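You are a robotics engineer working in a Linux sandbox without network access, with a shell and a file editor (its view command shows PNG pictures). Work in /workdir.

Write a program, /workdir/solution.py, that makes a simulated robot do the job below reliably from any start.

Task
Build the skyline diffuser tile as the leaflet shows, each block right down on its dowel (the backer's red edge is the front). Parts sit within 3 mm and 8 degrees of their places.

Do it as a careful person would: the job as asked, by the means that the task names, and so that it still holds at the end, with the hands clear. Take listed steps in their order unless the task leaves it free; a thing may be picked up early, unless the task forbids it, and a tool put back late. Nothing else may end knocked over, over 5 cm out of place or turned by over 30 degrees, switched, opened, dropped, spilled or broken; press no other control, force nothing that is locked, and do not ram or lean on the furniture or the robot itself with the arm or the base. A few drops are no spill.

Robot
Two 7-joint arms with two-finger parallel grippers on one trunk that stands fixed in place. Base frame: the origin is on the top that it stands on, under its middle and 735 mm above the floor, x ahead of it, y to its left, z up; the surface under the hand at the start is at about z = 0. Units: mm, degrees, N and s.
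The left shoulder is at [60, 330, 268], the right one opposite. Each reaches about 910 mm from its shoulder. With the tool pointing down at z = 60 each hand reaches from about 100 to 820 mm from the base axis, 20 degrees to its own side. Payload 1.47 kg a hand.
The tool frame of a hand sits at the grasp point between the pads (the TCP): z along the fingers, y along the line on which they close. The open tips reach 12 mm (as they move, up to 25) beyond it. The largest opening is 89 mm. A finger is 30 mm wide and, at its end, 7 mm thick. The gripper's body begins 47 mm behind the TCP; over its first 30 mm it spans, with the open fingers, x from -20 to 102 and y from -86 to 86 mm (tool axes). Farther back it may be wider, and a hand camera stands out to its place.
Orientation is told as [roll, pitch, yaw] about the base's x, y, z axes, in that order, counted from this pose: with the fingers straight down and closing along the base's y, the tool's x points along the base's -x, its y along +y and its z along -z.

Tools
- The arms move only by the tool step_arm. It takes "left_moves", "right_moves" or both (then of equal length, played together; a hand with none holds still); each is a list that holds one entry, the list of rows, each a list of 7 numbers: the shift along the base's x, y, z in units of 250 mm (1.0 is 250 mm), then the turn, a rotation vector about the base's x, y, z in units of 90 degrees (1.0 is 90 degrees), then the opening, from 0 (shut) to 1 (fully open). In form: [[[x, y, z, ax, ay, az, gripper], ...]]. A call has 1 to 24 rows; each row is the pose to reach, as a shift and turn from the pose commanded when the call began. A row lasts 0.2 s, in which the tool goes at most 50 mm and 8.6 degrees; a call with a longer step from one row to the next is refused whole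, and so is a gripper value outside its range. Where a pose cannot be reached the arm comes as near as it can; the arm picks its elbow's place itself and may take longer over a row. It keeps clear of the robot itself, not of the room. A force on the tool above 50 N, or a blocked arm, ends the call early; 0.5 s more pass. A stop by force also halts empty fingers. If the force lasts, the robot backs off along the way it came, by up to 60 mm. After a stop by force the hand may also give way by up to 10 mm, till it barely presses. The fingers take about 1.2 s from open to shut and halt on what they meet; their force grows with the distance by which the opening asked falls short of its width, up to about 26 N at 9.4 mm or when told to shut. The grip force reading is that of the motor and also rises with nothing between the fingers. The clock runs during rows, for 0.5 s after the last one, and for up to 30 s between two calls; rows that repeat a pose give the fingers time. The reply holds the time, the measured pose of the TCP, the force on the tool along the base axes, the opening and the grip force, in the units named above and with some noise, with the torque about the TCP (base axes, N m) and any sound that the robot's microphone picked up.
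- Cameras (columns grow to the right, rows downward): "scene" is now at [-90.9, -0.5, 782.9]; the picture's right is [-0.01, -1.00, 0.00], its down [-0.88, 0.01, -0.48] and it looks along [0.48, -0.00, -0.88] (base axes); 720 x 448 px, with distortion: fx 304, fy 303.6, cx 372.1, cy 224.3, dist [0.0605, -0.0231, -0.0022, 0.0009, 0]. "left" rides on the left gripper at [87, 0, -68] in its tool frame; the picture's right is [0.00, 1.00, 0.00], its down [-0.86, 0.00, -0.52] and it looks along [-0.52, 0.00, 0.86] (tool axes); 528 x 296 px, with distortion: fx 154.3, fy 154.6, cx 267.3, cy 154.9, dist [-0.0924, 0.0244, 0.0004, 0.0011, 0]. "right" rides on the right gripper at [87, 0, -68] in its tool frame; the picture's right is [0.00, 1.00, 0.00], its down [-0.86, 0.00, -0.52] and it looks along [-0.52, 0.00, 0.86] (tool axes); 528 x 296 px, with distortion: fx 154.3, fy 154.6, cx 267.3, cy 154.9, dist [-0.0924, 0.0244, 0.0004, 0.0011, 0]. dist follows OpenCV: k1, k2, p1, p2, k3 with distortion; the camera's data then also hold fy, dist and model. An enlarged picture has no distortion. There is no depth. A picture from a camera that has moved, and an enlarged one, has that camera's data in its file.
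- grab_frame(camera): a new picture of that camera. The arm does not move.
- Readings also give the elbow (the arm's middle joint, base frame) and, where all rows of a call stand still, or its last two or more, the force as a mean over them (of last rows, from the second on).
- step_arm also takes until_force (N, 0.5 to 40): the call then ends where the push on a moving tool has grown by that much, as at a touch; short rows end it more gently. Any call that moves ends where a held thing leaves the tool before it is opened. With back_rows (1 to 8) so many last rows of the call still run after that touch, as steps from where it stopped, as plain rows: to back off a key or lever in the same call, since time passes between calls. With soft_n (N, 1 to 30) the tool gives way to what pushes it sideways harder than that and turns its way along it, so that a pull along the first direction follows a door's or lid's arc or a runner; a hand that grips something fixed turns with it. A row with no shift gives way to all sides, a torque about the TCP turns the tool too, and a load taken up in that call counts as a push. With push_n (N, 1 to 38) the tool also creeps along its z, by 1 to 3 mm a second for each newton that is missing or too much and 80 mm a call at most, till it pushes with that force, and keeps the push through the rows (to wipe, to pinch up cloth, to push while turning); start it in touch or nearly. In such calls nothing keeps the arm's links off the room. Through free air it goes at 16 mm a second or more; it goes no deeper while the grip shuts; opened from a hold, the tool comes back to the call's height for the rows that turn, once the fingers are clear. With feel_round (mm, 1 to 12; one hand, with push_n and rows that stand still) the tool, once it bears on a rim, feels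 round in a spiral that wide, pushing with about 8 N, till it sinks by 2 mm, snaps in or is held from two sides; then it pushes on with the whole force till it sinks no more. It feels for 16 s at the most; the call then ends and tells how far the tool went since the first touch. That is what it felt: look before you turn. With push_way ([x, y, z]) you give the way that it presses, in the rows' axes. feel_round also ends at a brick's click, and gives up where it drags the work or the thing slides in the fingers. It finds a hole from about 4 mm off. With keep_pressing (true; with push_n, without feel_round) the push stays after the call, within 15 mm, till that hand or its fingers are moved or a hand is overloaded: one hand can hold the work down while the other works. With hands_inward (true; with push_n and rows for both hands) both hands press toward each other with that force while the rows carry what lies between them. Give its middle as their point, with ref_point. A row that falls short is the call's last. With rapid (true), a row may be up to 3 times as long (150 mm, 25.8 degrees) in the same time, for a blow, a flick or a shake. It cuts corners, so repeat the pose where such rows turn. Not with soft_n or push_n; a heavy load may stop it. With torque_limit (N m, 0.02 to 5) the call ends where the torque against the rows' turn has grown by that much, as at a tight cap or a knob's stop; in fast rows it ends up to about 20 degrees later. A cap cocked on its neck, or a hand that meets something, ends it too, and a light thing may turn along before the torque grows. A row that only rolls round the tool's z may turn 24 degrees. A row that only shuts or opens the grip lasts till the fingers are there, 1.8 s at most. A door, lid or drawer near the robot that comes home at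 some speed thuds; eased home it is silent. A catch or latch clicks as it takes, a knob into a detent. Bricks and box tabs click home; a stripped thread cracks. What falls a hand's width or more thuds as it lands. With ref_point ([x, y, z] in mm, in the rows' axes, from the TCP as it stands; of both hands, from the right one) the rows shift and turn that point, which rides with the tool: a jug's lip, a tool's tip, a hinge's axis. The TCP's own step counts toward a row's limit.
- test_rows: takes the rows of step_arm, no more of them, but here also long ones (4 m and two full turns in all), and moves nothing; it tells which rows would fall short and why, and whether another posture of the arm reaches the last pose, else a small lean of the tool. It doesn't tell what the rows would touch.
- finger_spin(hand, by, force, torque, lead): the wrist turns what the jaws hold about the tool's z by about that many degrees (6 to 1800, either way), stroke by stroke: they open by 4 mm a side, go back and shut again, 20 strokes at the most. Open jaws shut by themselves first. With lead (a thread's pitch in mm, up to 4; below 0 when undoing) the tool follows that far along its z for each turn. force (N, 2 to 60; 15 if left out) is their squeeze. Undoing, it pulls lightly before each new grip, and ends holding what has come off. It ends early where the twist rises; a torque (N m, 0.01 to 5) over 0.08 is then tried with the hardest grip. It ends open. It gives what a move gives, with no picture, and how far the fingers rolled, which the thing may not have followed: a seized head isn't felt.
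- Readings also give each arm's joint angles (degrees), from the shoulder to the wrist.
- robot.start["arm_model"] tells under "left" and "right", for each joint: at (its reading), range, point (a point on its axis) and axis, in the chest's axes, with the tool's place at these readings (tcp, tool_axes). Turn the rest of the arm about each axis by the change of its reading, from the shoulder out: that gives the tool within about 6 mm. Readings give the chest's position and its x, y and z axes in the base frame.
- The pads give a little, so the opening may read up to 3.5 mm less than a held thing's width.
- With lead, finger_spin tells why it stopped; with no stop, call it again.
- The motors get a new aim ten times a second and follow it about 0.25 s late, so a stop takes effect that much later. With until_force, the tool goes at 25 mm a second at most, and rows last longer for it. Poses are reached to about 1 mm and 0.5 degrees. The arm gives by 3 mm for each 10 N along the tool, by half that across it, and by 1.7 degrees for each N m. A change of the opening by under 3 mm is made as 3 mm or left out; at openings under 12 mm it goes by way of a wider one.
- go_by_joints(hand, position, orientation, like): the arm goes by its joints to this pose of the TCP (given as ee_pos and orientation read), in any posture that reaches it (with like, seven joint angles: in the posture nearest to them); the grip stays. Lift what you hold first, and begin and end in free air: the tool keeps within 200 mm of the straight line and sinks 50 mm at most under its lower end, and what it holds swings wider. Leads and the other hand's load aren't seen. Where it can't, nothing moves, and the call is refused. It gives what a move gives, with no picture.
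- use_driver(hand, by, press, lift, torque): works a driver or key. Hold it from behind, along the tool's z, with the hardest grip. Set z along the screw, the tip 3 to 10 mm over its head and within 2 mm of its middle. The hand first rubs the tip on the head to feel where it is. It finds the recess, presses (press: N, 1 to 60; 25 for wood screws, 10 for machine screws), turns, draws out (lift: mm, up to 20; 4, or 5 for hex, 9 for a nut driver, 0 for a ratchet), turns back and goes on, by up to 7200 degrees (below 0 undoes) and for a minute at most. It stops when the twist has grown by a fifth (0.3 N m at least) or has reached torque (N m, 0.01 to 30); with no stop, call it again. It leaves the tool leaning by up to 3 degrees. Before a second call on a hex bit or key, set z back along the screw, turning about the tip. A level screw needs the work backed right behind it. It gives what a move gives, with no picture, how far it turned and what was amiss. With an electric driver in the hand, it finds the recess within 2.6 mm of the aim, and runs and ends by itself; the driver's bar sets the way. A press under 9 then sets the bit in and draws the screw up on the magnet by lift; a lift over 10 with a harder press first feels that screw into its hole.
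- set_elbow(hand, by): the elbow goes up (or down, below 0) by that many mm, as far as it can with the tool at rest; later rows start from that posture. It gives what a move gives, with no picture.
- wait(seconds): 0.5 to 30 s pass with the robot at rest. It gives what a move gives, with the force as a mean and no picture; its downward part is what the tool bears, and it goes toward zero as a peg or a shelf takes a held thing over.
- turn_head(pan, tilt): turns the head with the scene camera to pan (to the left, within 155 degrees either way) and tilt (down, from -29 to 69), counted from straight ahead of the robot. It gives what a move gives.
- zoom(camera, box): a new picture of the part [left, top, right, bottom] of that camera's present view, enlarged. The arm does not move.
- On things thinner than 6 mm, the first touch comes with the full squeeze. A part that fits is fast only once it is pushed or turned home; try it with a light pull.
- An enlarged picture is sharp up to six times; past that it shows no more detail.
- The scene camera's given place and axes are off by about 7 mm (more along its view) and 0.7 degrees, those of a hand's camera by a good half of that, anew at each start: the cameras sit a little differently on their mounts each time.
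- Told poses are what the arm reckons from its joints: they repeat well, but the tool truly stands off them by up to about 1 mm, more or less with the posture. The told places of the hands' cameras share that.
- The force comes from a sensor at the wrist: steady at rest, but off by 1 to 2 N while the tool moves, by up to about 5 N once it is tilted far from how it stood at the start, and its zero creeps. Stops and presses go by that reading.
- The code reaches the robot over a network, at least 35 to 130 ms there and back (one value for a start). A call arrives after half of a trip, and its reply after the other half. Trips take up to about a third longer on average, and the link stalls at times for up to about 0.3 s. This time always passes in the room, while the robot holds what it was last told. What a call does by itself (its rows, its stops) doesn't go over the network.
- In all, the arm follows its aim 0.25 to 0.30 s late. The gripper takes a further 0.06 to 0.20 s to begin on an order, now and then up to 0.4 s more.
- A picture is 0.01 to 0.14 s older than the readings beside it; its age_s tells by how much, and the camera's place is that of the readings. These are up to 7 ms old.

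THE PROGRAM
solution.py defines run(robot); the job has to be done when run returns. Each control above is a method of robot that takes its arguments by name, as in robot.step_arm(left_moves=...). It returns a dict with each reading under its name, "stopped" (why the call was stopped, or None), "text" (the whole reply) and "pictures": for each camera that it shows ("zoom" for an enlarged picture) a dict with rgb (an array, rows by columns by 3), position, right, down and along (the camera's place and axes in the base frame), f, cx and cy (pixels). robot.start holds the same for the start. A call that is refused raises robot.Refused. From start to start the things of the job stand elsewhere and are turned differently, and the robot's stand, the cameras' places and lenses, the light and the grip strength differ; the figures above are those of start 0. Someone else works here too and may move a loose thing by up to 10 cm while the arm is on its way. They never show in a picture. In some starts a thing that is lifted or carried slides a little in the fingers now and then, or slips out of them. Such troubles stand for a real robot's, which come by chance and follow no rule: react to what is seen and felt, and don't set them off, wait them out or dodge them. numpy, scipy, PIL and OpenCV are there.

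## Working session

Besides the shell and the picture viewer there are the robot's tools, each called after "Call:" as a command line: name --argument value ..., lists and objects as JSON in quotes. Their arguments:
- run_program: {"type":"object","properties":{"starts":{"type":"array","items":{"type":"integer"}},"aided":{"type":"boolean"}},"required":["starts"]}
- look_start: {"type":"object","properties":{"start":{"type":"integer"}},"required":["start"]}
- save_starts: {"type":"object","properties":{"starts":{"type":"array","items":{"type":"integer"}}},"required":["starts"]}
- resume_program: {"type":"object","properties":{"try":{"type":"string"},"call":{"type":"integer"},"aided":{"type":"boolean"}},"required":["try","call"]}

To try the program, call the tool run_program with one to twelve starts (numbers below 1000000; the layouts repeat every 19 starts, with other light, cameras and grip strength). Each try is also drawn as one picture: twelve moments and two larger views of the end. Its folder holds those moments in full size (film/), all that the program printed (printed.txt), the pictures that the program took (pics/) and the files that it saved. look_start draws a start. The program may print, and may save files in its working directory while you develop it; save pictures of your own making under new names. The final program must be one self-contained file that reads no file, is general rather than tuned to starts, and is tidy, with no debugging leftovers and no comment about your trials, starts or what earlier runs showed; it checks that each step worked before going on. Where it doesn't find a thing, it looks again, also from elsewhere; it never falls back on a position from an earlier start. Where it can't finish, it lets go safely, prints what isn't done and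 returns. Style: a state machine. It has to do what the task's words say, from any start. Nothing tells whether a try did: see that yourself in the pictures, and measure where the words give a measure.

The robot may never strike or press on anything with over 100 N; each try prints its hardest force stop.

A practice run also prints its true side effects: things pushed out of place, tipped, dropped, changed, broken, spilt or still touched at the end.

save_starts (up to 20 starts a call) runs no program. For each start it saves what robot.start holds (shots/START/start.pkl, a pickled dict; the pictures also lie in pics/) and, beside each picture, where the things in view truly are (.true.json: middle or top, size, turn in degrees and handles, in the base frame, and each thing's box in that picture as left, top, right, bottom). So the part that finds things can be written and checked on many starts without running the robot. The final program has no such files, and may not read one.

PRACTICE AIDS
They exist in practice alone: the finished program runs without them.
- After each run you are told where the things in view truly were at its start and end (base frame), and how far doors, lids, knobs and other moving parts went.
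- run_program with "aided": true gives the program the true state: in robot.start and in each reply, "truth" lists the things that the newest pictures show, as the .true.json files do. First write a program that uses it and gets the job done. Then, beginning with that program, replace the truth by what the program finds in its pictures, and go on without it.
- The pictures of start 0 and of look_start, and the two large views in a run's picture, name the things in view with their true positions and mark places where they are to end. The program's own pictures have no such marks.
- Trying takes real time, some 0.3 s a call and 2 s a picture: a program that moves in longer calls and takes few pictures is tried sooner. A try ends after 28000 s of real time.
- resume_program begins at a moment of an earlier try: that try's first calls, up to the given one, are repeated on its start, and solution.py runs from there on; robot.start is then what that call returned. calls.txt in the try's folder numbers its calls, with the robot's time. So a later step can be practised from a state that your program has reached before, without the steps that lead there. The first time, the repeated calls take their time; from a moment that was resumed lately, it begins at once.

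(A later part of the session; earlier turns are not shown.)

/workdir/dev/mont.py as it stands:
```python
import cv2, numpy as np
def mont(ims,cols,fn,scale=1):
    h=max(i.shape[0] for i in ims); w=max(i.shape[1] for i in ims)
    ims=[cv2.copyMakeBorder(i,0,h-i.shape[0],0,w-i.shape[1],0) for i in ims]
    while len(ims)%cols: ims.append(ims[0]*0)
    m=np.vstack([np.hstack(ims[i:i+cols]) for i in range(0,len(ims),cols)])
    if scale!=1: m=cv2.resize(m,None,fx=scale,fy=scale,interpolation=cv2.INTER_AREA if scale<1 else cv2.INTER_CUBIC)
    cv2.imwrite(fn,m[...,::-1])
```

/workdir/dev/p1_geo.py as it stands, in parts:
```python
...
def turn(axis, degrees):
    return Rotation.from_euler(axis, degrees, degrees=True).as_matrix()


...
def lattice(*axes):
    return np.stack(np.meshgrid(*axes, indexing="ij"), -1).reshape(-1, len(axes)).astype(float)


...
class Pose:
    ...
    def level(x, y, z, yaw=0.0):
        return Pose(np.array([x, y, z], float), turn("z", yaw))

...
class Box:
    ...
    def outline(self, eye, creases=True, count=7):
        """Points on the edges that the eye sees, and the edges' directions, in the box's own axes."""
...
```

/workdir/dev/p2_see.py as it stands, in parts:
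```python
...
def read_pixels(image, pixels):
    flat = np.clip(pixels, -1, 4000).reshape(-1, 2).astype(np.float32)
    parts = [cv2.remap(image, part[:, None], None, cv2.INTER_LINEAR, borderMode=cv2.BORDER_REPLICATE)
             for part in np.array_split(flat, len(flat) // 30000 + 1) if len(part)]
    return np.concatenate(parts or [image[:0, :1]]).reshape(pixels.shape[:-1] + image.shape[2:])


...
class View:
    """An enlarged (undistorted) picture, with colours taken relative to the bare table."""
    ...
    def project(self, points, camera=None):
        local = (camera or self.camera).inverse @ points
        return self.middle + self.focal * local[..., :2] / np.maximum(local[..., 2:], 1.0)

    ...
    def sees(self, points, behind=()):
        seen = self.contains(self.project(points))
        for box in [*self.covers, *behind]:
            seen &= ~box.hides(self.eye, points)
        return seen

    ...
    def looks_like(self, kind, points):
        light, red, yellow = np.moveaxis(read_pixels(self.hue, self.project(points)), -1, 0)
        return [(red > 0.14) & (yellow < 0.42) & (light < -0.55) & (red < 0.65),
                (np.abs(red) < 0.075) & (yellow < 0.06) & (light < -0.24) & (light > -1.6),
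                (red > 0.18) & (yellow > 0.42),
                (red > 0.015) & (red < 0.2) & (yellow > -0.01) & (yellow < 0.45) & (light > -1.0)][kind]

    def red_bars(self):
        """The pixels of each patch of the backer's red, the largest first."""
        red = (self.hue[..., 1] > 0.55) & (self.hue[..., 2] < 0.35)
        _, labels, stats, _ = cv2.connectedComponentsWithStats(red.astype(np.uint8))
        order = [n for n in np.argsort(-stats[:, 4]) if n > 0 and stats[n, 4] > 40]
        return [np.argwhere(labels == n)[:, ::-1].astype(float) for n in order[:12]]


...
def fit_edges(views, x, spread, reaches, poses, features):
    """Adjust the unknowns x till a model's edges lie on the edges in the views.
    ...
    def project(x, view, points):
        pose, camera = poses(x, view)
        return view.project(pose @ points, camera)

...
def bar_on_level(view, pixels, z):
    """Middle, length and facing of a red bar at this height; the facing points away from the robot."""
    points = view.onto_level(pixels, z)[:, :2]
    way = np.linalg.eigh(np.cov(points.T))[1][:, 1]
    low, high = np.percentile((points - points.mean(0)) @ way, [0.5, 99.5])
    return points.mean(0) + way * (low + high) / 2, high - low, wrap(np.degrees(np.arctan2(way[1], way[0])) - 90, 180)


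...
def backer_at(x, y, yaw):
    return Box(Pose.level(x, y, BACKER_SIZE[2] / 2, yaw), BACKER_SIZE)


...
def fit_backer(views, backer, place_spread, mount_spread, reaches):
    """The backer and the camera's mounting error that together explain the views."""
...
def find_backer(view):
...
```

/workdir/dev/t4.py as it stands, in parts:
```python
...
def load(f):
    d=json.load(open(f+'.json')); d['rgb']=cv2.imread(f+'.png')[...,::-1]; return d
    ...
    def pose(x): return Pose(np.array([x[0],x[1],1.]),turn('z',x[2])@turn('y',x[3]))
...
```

```bash
cd /workdir; cat dev/kin.py dev/base2.py dev/lib.py; cat solution.py | tail -80
```

```text
import numpy as np, cv2
from base import down
class Chain:
    def __init__(self, model, chest):
        self.at = np.array(model["at"], float)
        self.limits = np.array(model["range"], float)
        self.points = np.array(model["point"], float) + chest
        self.axes = np.array(model["axis"], float)
        self.axes /= np.linalg.norm(self.axes, axis=1)[:, None]
        self.tcp = np.array(model["tcp"], float) + chest
        self.tool = np.array(model["tool_axes"], float).T
    def forward(self, q):
        R, t, points, axes = np.eye(3), np.zeros(3), [], []
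        for point, axis, turn in zip(self.points, self.axes, np.radians(q - self.at)):
            points.append(R @ point + t)
            axes.append(R @ axis)
            R = R @ cv2.Rodrigues(axis * turn)[0]
            t = points[-1] - R @ point
        return np.array(points), np.array(axes), R @ self.tcp + t, R @ self.tool
    def solve(self, p, R, seed, fixed):
        q = np.array(seed, float); free=[i for i in range(7) if i!=fixed]
        for _ in range(60):
            points, axes, at, turned = self.forward(q)
            miss = np.r_[p - at, 200*cv2.Rodrigues(R @ turned.T)[0].ravel()]
            if np.abs(miss).max()<.3: return q
            J = np.vstack([np.cross(axes, at - points).T, 200*axes.T])[:,free]
            step=np.degrees(np.linalg.solve(J.T@J+25*np.eye(6),J.T@miss))
            q[free]+=step*min(1,20/np.abs(step).max())
        return None
if __name__=='__main__':
    import pickle,json
    np.set_printoptions(suppress=True,linewidth=200)
    s=pickle.load(open('../shots/0/start.pkl','rb'))
    ch={h:Chain(s['arm_model'][h],np.array(s['chest position'])) for h in('left','right')}
    SG={'left':1,'right':-1}
    def opts(h,x,y,z):
        sg=SG[h]; az=np.degrees(np.arctan2(330-sg*y,x-60)); out=[]
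        for name,seed,fx in (('std',[az,0,0,130,0,50,-90+az],2),('flip+',[az,0,0,130,168,-50,90+az],4),('flip-',[az,0,0,130,-168,-50,90+az],4)):
            q=ch[h].solve(np.array([x,y,z]),down(90*sg),seed,fx)
            if q is None: out.append((name,None,None)); continue
            m=np.minimum(q-ch[h].limits[:,0],ch[h].limits[:,1]-q)[:6].min()
            out.append((name,m,np.int32(ch[h].forward(q)[0][3]),np.int32(q)))
        return out
    for r in (130,150,180,210,240,270,300,350,400,600,680,700,720):
        print(r,[opts('left',60+r*.707,330-r*.707,z)[0][1:] for z in (35,170)],opts('left',60+r*.707,330-r*.707,35)[1][1:])
    for i in range(19):
        for t in json.load(open(f'../shots/{i}/pics/000_scene.true.json'))['things']:
            x,y=t['centre'][:2]; z=t['size'][2]+6
            rl,rr=np.hypot(x-60,y-330),np.hypot(x-60,y+330)
            if (rl<300 and (rr>660 or x<130)) or (rr<260 and (rl>660 or x<130)): print(i,x,y,z,int(rl),int(rr))
import numpy as np, pickle, cv2
from scipy.spatial.transform import Rotation as Rot
R0=np.diag([-1.,1,-1])
def down(yaw,pitch=0): return Rot.from_euler('z',yaw,degrees=True).as_matrix()@Rot.from_euler('y',pitch,degrees=True).as_matrix()@R0
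def proj(c,P):
    d=np.atleast_2d(P)-c['position']
    z=d@c['along']; x=d@c['right']/z; y=d@c['down']/z
    if 'dist' in c:
        k1,k2,p1,p2,k3=c['dist']; r2=x*x+y*y; g=1+k1*r2+k2*r2*r2
        x,y=x*g+2*p1*x*y+p2*(r2+2*x*x), y*g+p1*(r2+2*y*y)+2*p2*x*y
    return np.stack([c['cx']+c['f']*x, c['cy']+c.get('fy',c['f'])*y],-1)
class B:
    def __init__(s,robot):
        s.robot=robot; s.r=robot.start; s.grip={'left':1,'right':1}; s.log=[]
        s.mount={}
        for h in ('left','right'):
            c=robot.start['pictures'][h]; p,R=s.pose(h)
            s.mount[h]=(R.T@(c['position']-p),R.T@np.array([c['right'],c['down'],c['along']]).T,c)
    def pose(s,h):
        return np.array(s.r[h+'_ee_pos']), Rot.from_euler('xyz',s.r[h+'_orientation'],degrees=True).as_matrix()@R0
    def rows(s,h,p,R,g,step=40,hold=1):
        p0,Rc=s.pose(h); d=np.array(p)-p0; rv=Rot.from_matrix(R@Rc.T).as_rotvec(degrees=True)
        n=int(max(1,np.ceil(np.linalg.norm(d)/step),np.ceil(np.linalg.norm(rv)/8)))
        return [list(d*min(i+1,n)/n/250)+list(rv*min(i+1,n)/n/90)+[g] for i in range(n+hold)]
    def go(s,h,p,R,g=None,step=40,hold=1,**kw):
        if g is not None: s.grip[h]=g
        while True:
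            rows=s.rows(h,p,R,s.grip[h],step,hold)
            s.r=s.robot.step_arm(**{h+'_moves':[rows[:24]]},**kw)
            if len(rows)<=24 or s.r['stopped']: break
        if s.r["stopped"] and "until_force" not in kw: print("STOP",s.r["stopped"])
        return s.r
    def cam(s,h):
        if h=='scene': return s.robot.start['pictures']['scene']
        t,M,c=s.mount[h]; p,R=s.pose(h); A=R@M
        return dict(c,position=p+R@t,right=A[:,0],down=A[:,1],along=A[:,2])
    def zoom(s,h,P,tag=''):
        c=s.cam(h); uv=proj(c,np.array(P,float)); H,W=c['rgb'].shape[:2]
        lo=np.maximum(uv.min(0),0); hi=np.minimum(uv.max(0),[W,H])
        z=s.robot.zoom(camera=h,box=[int(lo[0]),int(lo[1]),int(hi[0]),int(hi[1])])
        s.log.append(dict(tag=tag,cam=h,pic=z['pictures']['zoom'],pose=None if h=='scene' else s.pose(h),truth=z.get('truth')))
        return z['pictures']['zoom']
    def save(s): pickle.dump(s.log,open('log.pkl','wb'))
def boxpts(c,hx,hy,z0,z1): return [[c[0]+a*hx,c[1]+b*hy,z] for a in(-1,1) for b in(-1,1) for z in(z0,z1)]
class Chain:
    def __init__(self, model, chest):
        self.at = np.array(model["at"], float)
        self.limits = np.array(model["range"], float)
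        self.points = np.array(model["point"], float) + chest
        self.axes = np.array(model["axis"], float)
        self.axes /= np.linalg.norm(self.axes, axis=1)[:, None]
        self.tcp = np.array(model["tcp"], float) + chest
        self.tool = np.array(model["tool_axes"], float).T
    def forward(self, q):
        R, t, points, axes = np.eye(3), np.zeros(3), [], []
        for point, axis, turn in zip(self.points, self.axes, np.radians(q - self.at)):
            points.append(R @ point + t)
            axes.append(R @ axis)
            R = R @ cv2.Rodrigues(axis * turn)[0]
            t = points[-1] - R @ point
        return np.array(points), np.array(axes), R @ self.tcp + t, R @ self.tool
    def solve(self, p, R, seed, fixed):
        q = np.array(seed, float); free=[i for i in range(7) if i!=fixed]
        for _ in range(60):
            points, axes, at, turned = self.forward(q)
            miss = np.r_[p - at, 200*cv2.Rodrigues(R @ turned.T)[0].ravel()]
            if np.abs(miss).max()<.3: return q
            J = np.vstack([np.cross(axes, at - points).T, 200*axes.T])[:,free]
            step=np.degrees(np.linalg.solve(J.T@J+25*np.eye(6),J.T@miss))
            q[free]+=step*min(1,20/np.abs(step).max())
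        return None
import os,glob,pickle,json,time
D=os.path.dirname(os.path.abspath(__file__))
exec(''.join(open(f).read() for f in sorted(glob.glob(D+'/p[0-9]_*.py'))))
from mont import mont
np.set_printoptions(suppress=True,precision=2,linewidth=180)
def truth(start):
    T=json.load(open(f'{D}/../shots/{start%19}/pics/000_scene.true.json'))['things']
    return [Box.block(int(round(t['size'][2]/25.4))-1,Pose.level(*t['centre'][:2],t['size'][2]/2,t['yaw'])) for t in T]
def draw(im,view,box,col=(255,0,0),k=1):
    c=((view.project(box.corners)+.5)*k-.5)*16
    for i in range(8):
        for b in (1,2,4):
            if not i&b: cv2.line(im,tuple(c[i].astype(int)),tuple(c[i|b].astype(int)),col,1,cv2.LINE_AA,4)
            s.r=s.robot.step_arm(**{h+'_moves':[rows[:24]]},**kw)
            if len(rows)<=24 or s.r['stopped']: break
        if s.r["stopped"] and "until_force" not in kw: print("STOP",s.r["stopped"])
        return s.r
    def cam(s,h):
        if h=='scene': return s.robot.start['pictures']['scene']
        t,M,c=s.mount[h]; p,R=s.pose(h); A=R@M
        return dict(c,position=p+R@t,right=A[:,0],down=A[:,1],along=A[:,2])
    def zoom(s,h,P,tag=''):
        c=s.cam(h); uv=proj(c,np.array(P,float)); H,W=c['rgb'].shape[:2]
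        lo=np.maximum(uv.min(0),0); hi=np.minimum(uv.max(0),[W,H])
        z=s.robot.zoom(camera=h,box=[int(lo[0]),int(lo[1]),int(hi[0]),int(hi[1])])
        s.log.append(dict(tag=tag,cam=h,pic=z['pictures']['zoom'],pose=None if h=='scene' else s.pose(h),truth=z.get('truth')))
        return z['pictures']['zoom']
    def save(s): pickle.dump(s.log,open('log.pkl','wb'))
def boxpts(c,hx,hy,z0,z1): return [[c[0]+a*hx,c[1]+b*hy,z] for a in(-1,1) for b in(-1,1) for z in(z0,z1)]
class Chain:
    def __init__(self, model, chest):
        self.at = np.array(model["at"], float)
        self.limits = np.array(model["range"], float)
        self.points = np.array(model["point"], float) + chest
        self.axes = np.array(model["axis"], float)
        self.axes /= np.linalg.norm(self.axes, axis=1)[:, None]
        self.tcp = np.array(model["tcp"], float) + chest
        self.tool = np.array(model["tool_axes"], float).T
    def forward(self, q):
        R, t, points, axes = np.eye(3), np.zeros(3), [], []
        for point, axis, turn in zip(self.points, self.axes, np.radians(q - self.at)):
            points.append(R @ point + t)
            axes.append(R @ axis)
            R = R @ cv2.Rodrigues(axis * turn)[0]
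            t = points[-1] - R @ point
        return np.array(points), np.array(axes), R @ self.tcp + t, R @ self.tool
    def solve(self, p, R, seed, fixed):
        q = np.array(seed, float); free=[i for i in range(7) if i!=fixed]
        for _ in range(60):
            points, axes, at, turned = self.forward(q)
            miss = np.r_[p - at, 200*cv2.Rodrigues(R @ turned.T)[0].ravel()]
            if np.abs(miss).max()<.3: return q
            J = np.vstack([np.cross(axes, at - points).T, 200*axes.T])[:,free]
            step=np.degrees(np.linalg.solve(J.T@J+25*np.eye(6),J.T@miss))
            q[free]+=step*min(1,20/np.abs(step).max())
        return None
def run(robot):
    b=B(robot); T=robot.start['truth']; s0=robot.start
    if isinstance(T,dict): T=T.get('things',T)
    SG={'left':1,'right':-1}
    ch={h:Chain(s0['arm_model'][h],np.array(s0['chest position'])) for h in SG}
    def ik(h,p,yaw,flip=0):
        sg=SG[h]; az=np.degrees(np.arctan2(330-sg*p[1],p[0]-60))
        q7=(-180+az+sg*yaw+(180 if flip else 0)+180)%360-180
        return ch[h].solve(np.array(p,float),down(yaw),[az,0,0,130,165*flip,-50 if flip else 50,q7],4 if flip else 2)
    def jump(h,p,yaw,flip=0):
        q=ik(h,p,yaw,flip); t=b.r['time']
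        if q is None: print('noik'); return False
        try: b.r=robot.go_by_joints(hand=h,position=[float(v) for v in p],orientation=[0,0,float((yaw+180)%360-180)],like=[float(v) for v in q])
        except robot.Refused as e: print('REF',h,p,yaw,flip,str(e)[:200]); return False
        print(h,np.int32(p),int(yaw),flip,'dt %.1f'%(b.r['time']-t),np.int32(q),np.int32(b.r[h+'_joint angles']),np.int32(b.r[h+'_elbow']),(np.array(b.r[h+'_ee_pos'])-p).round(1),b.r['stopped'] or '', b.r['text'].splitlines()[-1][:150].replace('head pan, tilt',''))
        return True
    for h in SG: jump(h,[420,290*SG[h],330],45*SG[h])
    b.zoom('scene',[[0,0,0],[0,400,0],[600,480,100],[600,0,100]],'L')
    b.zoom('scene',[[0,0,0],[0,-400,0],[600,-480,100],[600,0,100]],'R')
    b.zoom('scene',[[230,-250,0],[230,250,0],[560,-250,160],[560,250,160]],'leaf')
    C=np.array([*np.mean([t['centre'][:2] for t in T],0),15]); C[0]+=10
    for h in SG:
        s=SG[h]
        for yaw,off,z,fl in [(0,55,160,0),(90,55,160,0),(180,55,160,0),(90,55,230,0),(0,55,200,1),(0,55,200,-1),(0,55,200,0)]:
            yaw*=s
            u=np.array([np.cos(np.radians(yaw)),np.sin(np.radians(yaw)),0])
            p=C+u*off; p[2]=z
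            if jump(h,p,yaw,fl): b.zoom(h,boxpts(C,115,115,0,25),'cal%d'%fl)
        for t in T:
            x,y=t['centre'][:2]
            if np.hypot(x-60,y+330)<170 and x<130:
                for k in range(4):
                    yaw=t['yaw']%90+90*k
                    if not jump(h,[x,y,190],yaw,1 if h=='right' else 0): continue
                    q=robot.test_rows(**{h+'_moves':[[[0,0,(t['size'][2]+6-190)/250,0,0,0,.6]]]}); print('   ',q['text'][:200])
        jump(h,[420,290*SG[h],330],45*SG[h])
    b.save()
```

```bash
cd /workdir; cat dev/t3.py dev/t4.py dev/mont.py; ls runs runs/005_start25 runs/007_start29; python3 -c "
import pickle
s=pickle.load(open('shots/0/start.pkl','rb'))
print(s.keys()); print(s['arm_model']['left']); print(s['text'][:1500]); print(s['pictures']['left'].keys())
"
```

```text
from lib import *
ims=[]
for run,bk in [('007_start29',(339.1,-89.2,-6.5)),('005_start28',(238.4,10.7,-6.7)),('005_start25',(289.4,60.5,-6.5))]:
    L=pickle.load(open(f'../runs/{run}/log.pkl','rb')); st=int(run.split('start')[1]); T=truth(st)
    b=backer_at(*bk); v=View(L[0]['pic']); b0=find_backer(v)
    e=np.r_[v.camera.R.T@(b.pose.p-b0.pose.p),0,0,0]
    _,e,s=fit_backer([View(l['pic'],e) for l in L[:2]],b,(.01,.01,.01),(7,.7),(3,3,2))
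    print(run,e,s)
    for l,area in zip(L[:2],[(0,620,-50,520),(0,620,-520,50)]):
        v=View(l['pic'],e); t=time.time(); F=find_blocks(v,area,[b.grown((5,5,0))]); o=[]
        im=l['pic']['rgb'].copy()
        for f,s in F:
            m=min(T,key=lambda t:np.linalg.norm(t.pose.p-f.pose.p)); draw(im,v,f)
            o.append(f"k{f.kind}{m.kind} {(f.pose.p-m.pose.p)[:2].round(0)} {wrap(f.pose.yaw-m.pose.yaw,90):.0f} s{s:.2f}")
        print('  ',round(time.time()-t,1),o); ims.append(im)
    v=View(L[2]['pic'],e)
    for z in (20,30,40): print(z,[np.r_[bar_on_level(v,p,z)].round(1) for p in v.red_bars()[:4]])
    ims.append(L[2]['pic']['rgb'])
mont(ims,3,'/tmp/a.png',.9)
from lib import *
from scipy.optimize import least_squares
def load(f):
    d=json.load(open(f+'.json')); d['rgb']=cv2.imread(f+'.png')[...,::-1]; return d
ims=[]
for st,corn in [(0,[(170,371),(607,359),(136,23),(656,13)]),(4,[(57,351),(492,346),(9,12),(515,8)])]:
    pb=load(f'../runs/002_start{st}/pics/003_zoom'); pl=load(f'../runs/002_start{st}/pics/002_zoom')
    v=View(pb); b0=find_backer(v)
    if st==0: b=backer_at(338.9,9.75,-6.55)
    else:
        vh=View(load(f'../runs/002_start{st}/pics/007_zoom')); b=onto_dowels(vh,b0)
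    e=np.r_[v.camera.R.T@(b.pose.p-b0.pose.p),0,0,0]
    _,e,s=fit_backer([View(pb,e)],b,(.01,.01,.01),(7,.7),(3,3,2)); v=View(pl,e)
    def pose(x): return Pose(np.array([x[0],x[1],1.]),turn('z',x[2])@turn('y',x[3]))
    r=least_squares(lambda x:(v.project(pose(x)@np.array([[0,x[4]/2,0],[0,-x[4]/2,0],[0,x[4]/2,x[5]],[0,-x[4]/2,x[5]]]))-corn).ravel(),[500,0,0,30,360,280])
    print(r.x,np.abs(r.fun).max())
    Z,Y=np.meshgrid(np.arange(140,-10,-.25),np.arange(-40,-200,-.25),indexing='ij')
    im=read_pixels(pl['rgb'].copy(),v.project(pose(r.x)@np.stack([Z*0,Y,Z],-1)))
    im[::40,::3]=(0,0,255); im[::3,::40]=(0,0,255); ims.append(im)
mont(ims,2,'/tmp/a.png')
import cv2, numpy as np
def mont(ims,cols,fn,scale=1):
    h=max(i.shape[0] for i in ims); w=max(i.shape[1] for i in ims)
    ims=[cv2.copyMakeBorder(i,0,h-i.shape[0],0,w-i.shape[1],0) for i in ims]
    while len(ims)%cols: ims.append(ims[0]*0)
    m=np.vstack([np.hstack(ims[i:i+cols]) for i in range(0,len(ims),cols)])
    if scale!=1: m=cv2.resize(m,None,fx=scale,fy=scale,interpolation=cv2.INTER_AREA if scale<1 else cv2.INTER_CUBIC)
    cv2.imwrite(fn,m[...,::-1])
runs:
002_start0
002_start4
003_start0
004_start0
005_start25
005_start28
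005_start29
007_start29

runs/005_start25:
calls.txt
film
film.png
log.pkl
out.pkl
pics
printed.txt
solution.py

runs/007_start29:
calls.txt
film
film.png
log.pkl
pics
printed.txt
solution.py
dict_keys(['stopped', 'text', 'time', 'left_ee_pos', 'left_orientation', 'left_wrist_force', 'left_torque', 'left_gripper_width', 'left_gripper_force', 'left_joint angles', 'left_elbow', 'right_ee_pos', 'right_orientation', 'right_wrist_force', 'right_torque', 'right_gripper_width', 'right_gripper_force', 'right_joint angles', 'right_elbow', 'chest position', 'chest axes', 'head pan, tilt', 'pictures', 'arm_model'])
{'at': [50.32, -30.2, -16.52, 126.66, -8.29, 82.45, -143.04], 'range': [[-175.0, 175.0], [-116.0, 118.0], [-175.0, 175.0], [-3.0, 181.0], [-175.0, 175.0], [-95.0, 178.0], [-175.0, 175.0]], 'point': [[60.0, 330.0, 0.0], [60.0, 330.0, 0.0], [-34.1, 443.4, 253.3], [5.2, 419.5, 278.6], [290.9, 217.9, 310.4], [290.9, 217.9, 310.4], [351.8, 172.0, 213.6]], 'axis': [[0.0, 0.0, -1.0], [0.7696, 0.6385, 0.0], [0.3212, -0.3871, -0.8643], [0.581, 0.8012, -0.143], [-0.7917, 0.5971, 0.1292], [0.6022, 0.7984, 0.0], [-0.0017, 0.0013, 1.0]], 'slides': [False, False, False, False, False, False, False], 'tcp': [352.0, 171.8, 63.8], 'tool_axes': [[-1.0, 0.001, -0.0017], [0.0011, 1.0, -0.0013], [0.0017, -0.0013, -1.0]]}
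time: 0.0
left_ee_pos: [352.0, 171.8, 331.8]
left_orientation: [-0.1, -0.1, -0.1]
left_wrist_force: [0.0, 0.0, 0.0]
left_torque: [0.0, 0.0, 0.0]
left_gripper_width: 88.8
left_gripper_force: 0.1
left_joint angles: [50.3, -30.2, -16.5, 126.7, -8.3, 82.5, -143.0]
left_elbow: [5.0, 419.0, 547.2]
right_ee_pos: [441.4, -140.8, 272.5]
right_orientation: [0.0, 0.0, -0.1]
right_wrist_force: [0.0, 0.0, 0.0]
right_torque: [0.0, 0.0, 0.0]
right_gripper_width: 88.8
right_gripper_force: 0.1
right_joint angles: [66.2, -12.5, -36.6, 120.0, -7.8, 70.2, -146.9]
right_elbow: [80.0, -363.0, 563.0]
chest position: [-0.1, -0.0, 268.2]
chest axes: [[1.0, -0.0004, 0.0], [0.0004, 1.0, 0.0], [0.0, 0.0, 1.0]]
head pan, tilt: [-0.4, 61.2]
dict_keys(['position', 'right', 'down', 'along', 'f', 'cx', 'cy', 'fy', 'dist', 'model', 'age_s', 'rgb'])
```

View /workdir/start0/pics/000_scene.png

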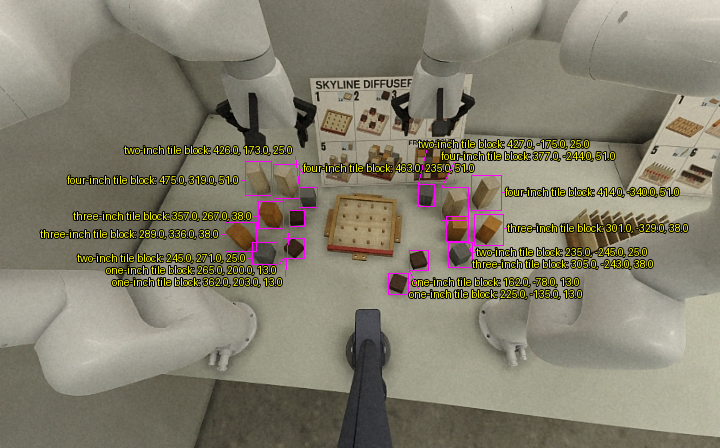

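```bash
cd /workdir/dev; python3 -c "
from lib import *
ims=[]
for run in ['007_start29','005_start28','005_start25']:
    L=pickle.load(open(f'../runs/{run}/log.pkl','rb'))
    ims.append(L[2]['pic']['rgb']); print(L[2]['pic']['f'])
ims.append(cv2.imread('../runs/002_start0/pics/002_zoom.png')[...,::-1])
mont(ims,2,'/tmp/a.png')
"
```

```text
902.2
941.9
916.4
```

View /tmp/a.png

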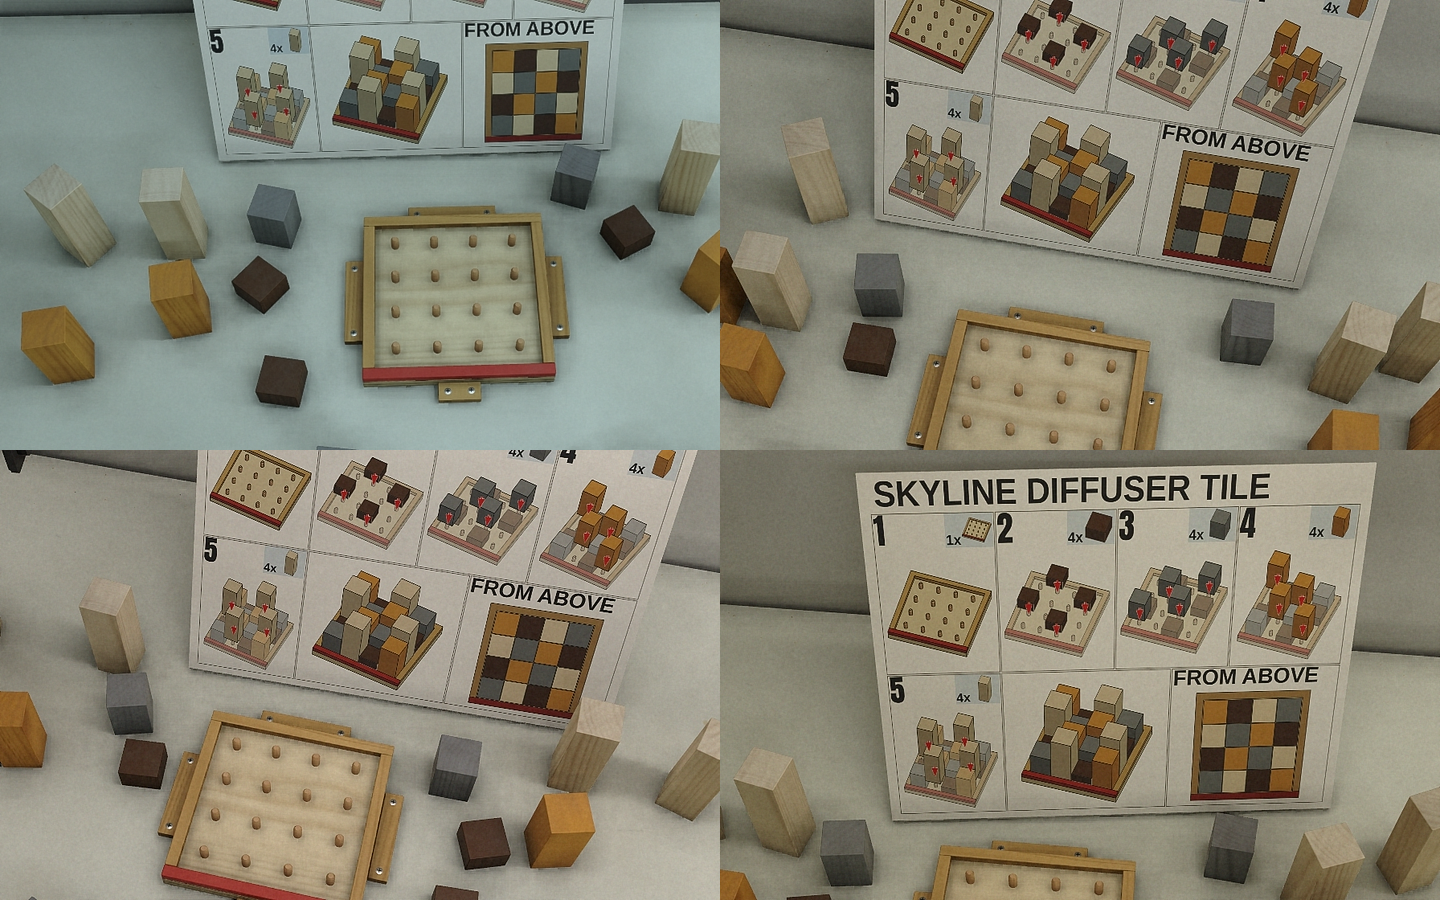

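```bash
cd /workdir/dev; cat > p3_leaflet.py <<'EOF'


# ---------------------------------------------------------------- reading the leaflet

SHEET = (2.0, 420.0, 297.0)
PLAN_MIDDLE = np.array([0.0, -128.0, 64.0 - SHEET[2] / 2])  # of the view from above, in the sheet's axes
PLAN_PITCH, PLAN_SIDE = 22.3, 103.0


def leaflet_at(x, y, yaw, lean):
    foot = Pose(np.array([x, y, 1.0]), turn("z", yaw) @ turn("y", lean))
    return Box(foot @ Pose.level(0, 0, SHEET[2] / 2), SHEET)


def leaflet_edges(pose, view):
    """The sheet's outline and the lines between the squares of its plan."""
    points, ways = Box(pose, SHEET).outline(view.eye, creases=False, count=12)
    lines = PLAN_PITCH * lattice([0], (-2, -1, 0, 1, 2), (-1.5, -0.5, 0.5, 1.5))
    points = np.vstack([points, PLAN_MIDDLE + lines, PLAN_MIDDLE + lines[:, [0, 2, 1]]])
    ways = np.vstack([ways, np.repeat([[0, 0, 1], [0, 1, 0]], len(lines), axis=0)])
    seen = view.sees(pose @ points)
    return points[seen], ways[seen]


def read_plan(view, leaflet):
    """The kind of block for each cell, or None unless the plan clearly shows four of each."""
    spots = 5 * lattice([0], (-1, 0, 1), (-1, 0, 1))
    squares = leaflet.pose @ np.array([PLAN_MIDDLE + PLAN_PITCH * np.array([0, 1.5 - column, 1.5 - row]) + spots
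                                       for row, column in CELLS])
    shares = np.array([(view.looks_like(kind, squares) & view.sees(squares)).mean(1) for kind in range(4)]).T
    kinds = shares.argmax(1)
    if shares.max(1).min() > 0.5 and np.bincount(kinds).tolist() == [4] * 4:
        return dict(zip(CELLS, kinds.tolist()))


def find_leaflet(view):
    """The leaflet and its plan. Either end of a red bar is tried as that end of the plan's red edge."""
    for pixels, end in itertools.product(view.red_bars(), (1, -1)):
        middle, length, yaw = bar_on_level(view, pixels, 13.0)
        if not 0.5 * PLAN_SIDE < length < 1.15 * PLAN_SIDE:
            continue
        foot = middle + turn("z", yaw)[:2, :2] @ [-8.0, end * (length - PLAN_SIDE) / 2 - PLAN_MIDDLE[1]]
        x, support = fit_edges([view], [*foot, yaw, 33], (10, 10, 4, 8), (8, 6, 4, 3, 2),
                               lambda x, view: (leaflet_at(*x).pose, view.camera), leaflet_edges)
        plan = read_plan(view, leaflet_at(*x))
        if plan and support > 0.4:
            return leaflet_at(*x), plan
EOF
cat > t5.py <<'EOF'
from lib import *
import lib
def load(f):
    d=json.load(open(f+'.json')); d['rgb']=cv2.imread(f+'.png')[...,::-1]; return d
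V=[]
for run,bk in [('007_start29',(339.1,-89.2,-6.5)),('005_start28',(238.4,10.7,-6.7)),('005_start25',(289.4,60.5,-6.5))]:
    L=pickle.load(open(f'../runs/{run}/log.pkl','rb'))
    b=backer_at(*bk); v=View(L[0]['pic']); b0=find_backer(v)
    e=np.r_[v.camera.R.T@(b.pose.p-b0.pose.p),0,0,0]
    _,e,s=fit_backer([View(l['pic'],e) for l in L[:2]],b,(.01,.01,.01),(7,.7),(3,3,2))
    V+=[(L[2]['pic'],e),(L[1]['pic'],e)]
for st in (0,4): V.append((load(f'../runs/002_start{st}/pics/002_zoom'),np.zeros(6)))
ims=[]
for pic,e in V:
    v=View(pic,e); best=None
    for pixels,end in itertools.product(v.red_bars(),(1,-1)):
        middle, length, yaw = bar_on_level(v, pixels, 13.0)
        if not 50<length<118: continue
        foot = middle + turn("z", yaw)[:2, :2] @ [-8.0, end * (length - PLAN_SIDE) / 2 - PLAN_MIDDLE[1]]
        x,s=fit_edges([v], [*foot, yaw, 33], (10, 10, 4, 8), (8, 6, 4, 3, 2),lambda x, view: (leaflet_at(*x).pose, view.camera), leaflet_edges)
        if best is None or s>best[1]: best=(x,s,[*foot,yaw])
    x,s,f=best; lf=leaflet_at(*x); pl=read_plan(v,lf)
    print(x,s,np.array(f),pl and ''.join('BGOP'[k] for k in pl.values()))
    Z,Y=np.meshgrid(np.arange(160,-160,-1),np.arange(220,-220,-1),indexing='ij')
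    im=read_pixels(pic['rgb'].copy(),v.project(lf.pose@np.stack([Z*0,Y,Z],-1)))
    for p in leaflet_edges(lf.pose,v)[0]: cv2.circle(im,(int(220-p[1]),int(160-p[2])),1,(0,0,255),-1)
    ims.append(im)
mont(ims,3,'/tmp/a.png')
EOF
python3 t5.py
```

```text
[525.67 -73.2   -6.14  27.45] 0.7384615384615385 [525.35 -75.56  -5.96] OBPGPGOBBOGPGPBO
[601.16  74.14 -24.87  28.36] 0.4594594594594595 [603.21  78.74 -24.24] None
[421.22 -24.16  -6.95  28.6 ] 0.7083333333333334 [421.61 -23.36  -6.98] OBPGPGOBBOGPGPBO
[710.12 283.51 -25.97  37.47] 0.8260869565217391 [712.11 283.12 -26.  ] None
[433.25 -33.52  -4.46  29.12] 0.7123287671232876 [433.28 -30.51  -4.23] OBPGPGOBBOGPGPBO
[434.29 -34.07  -4.49  27.01] 0.8840579710144928 [433.72 -37.07  -4.23] OBPGPGOBBOGPGPBO
[481.79 -58.04   1.22  28.36] 0.7142857142857143 [481.08 -60.47   1.67] OBPGPGOBBOGPGPBO
[500.65  56.39  -1.14  33.99] 0.6517857142857143 [502.93  55.44  -0.96] OBPGPGOBBOGPGPBO
```

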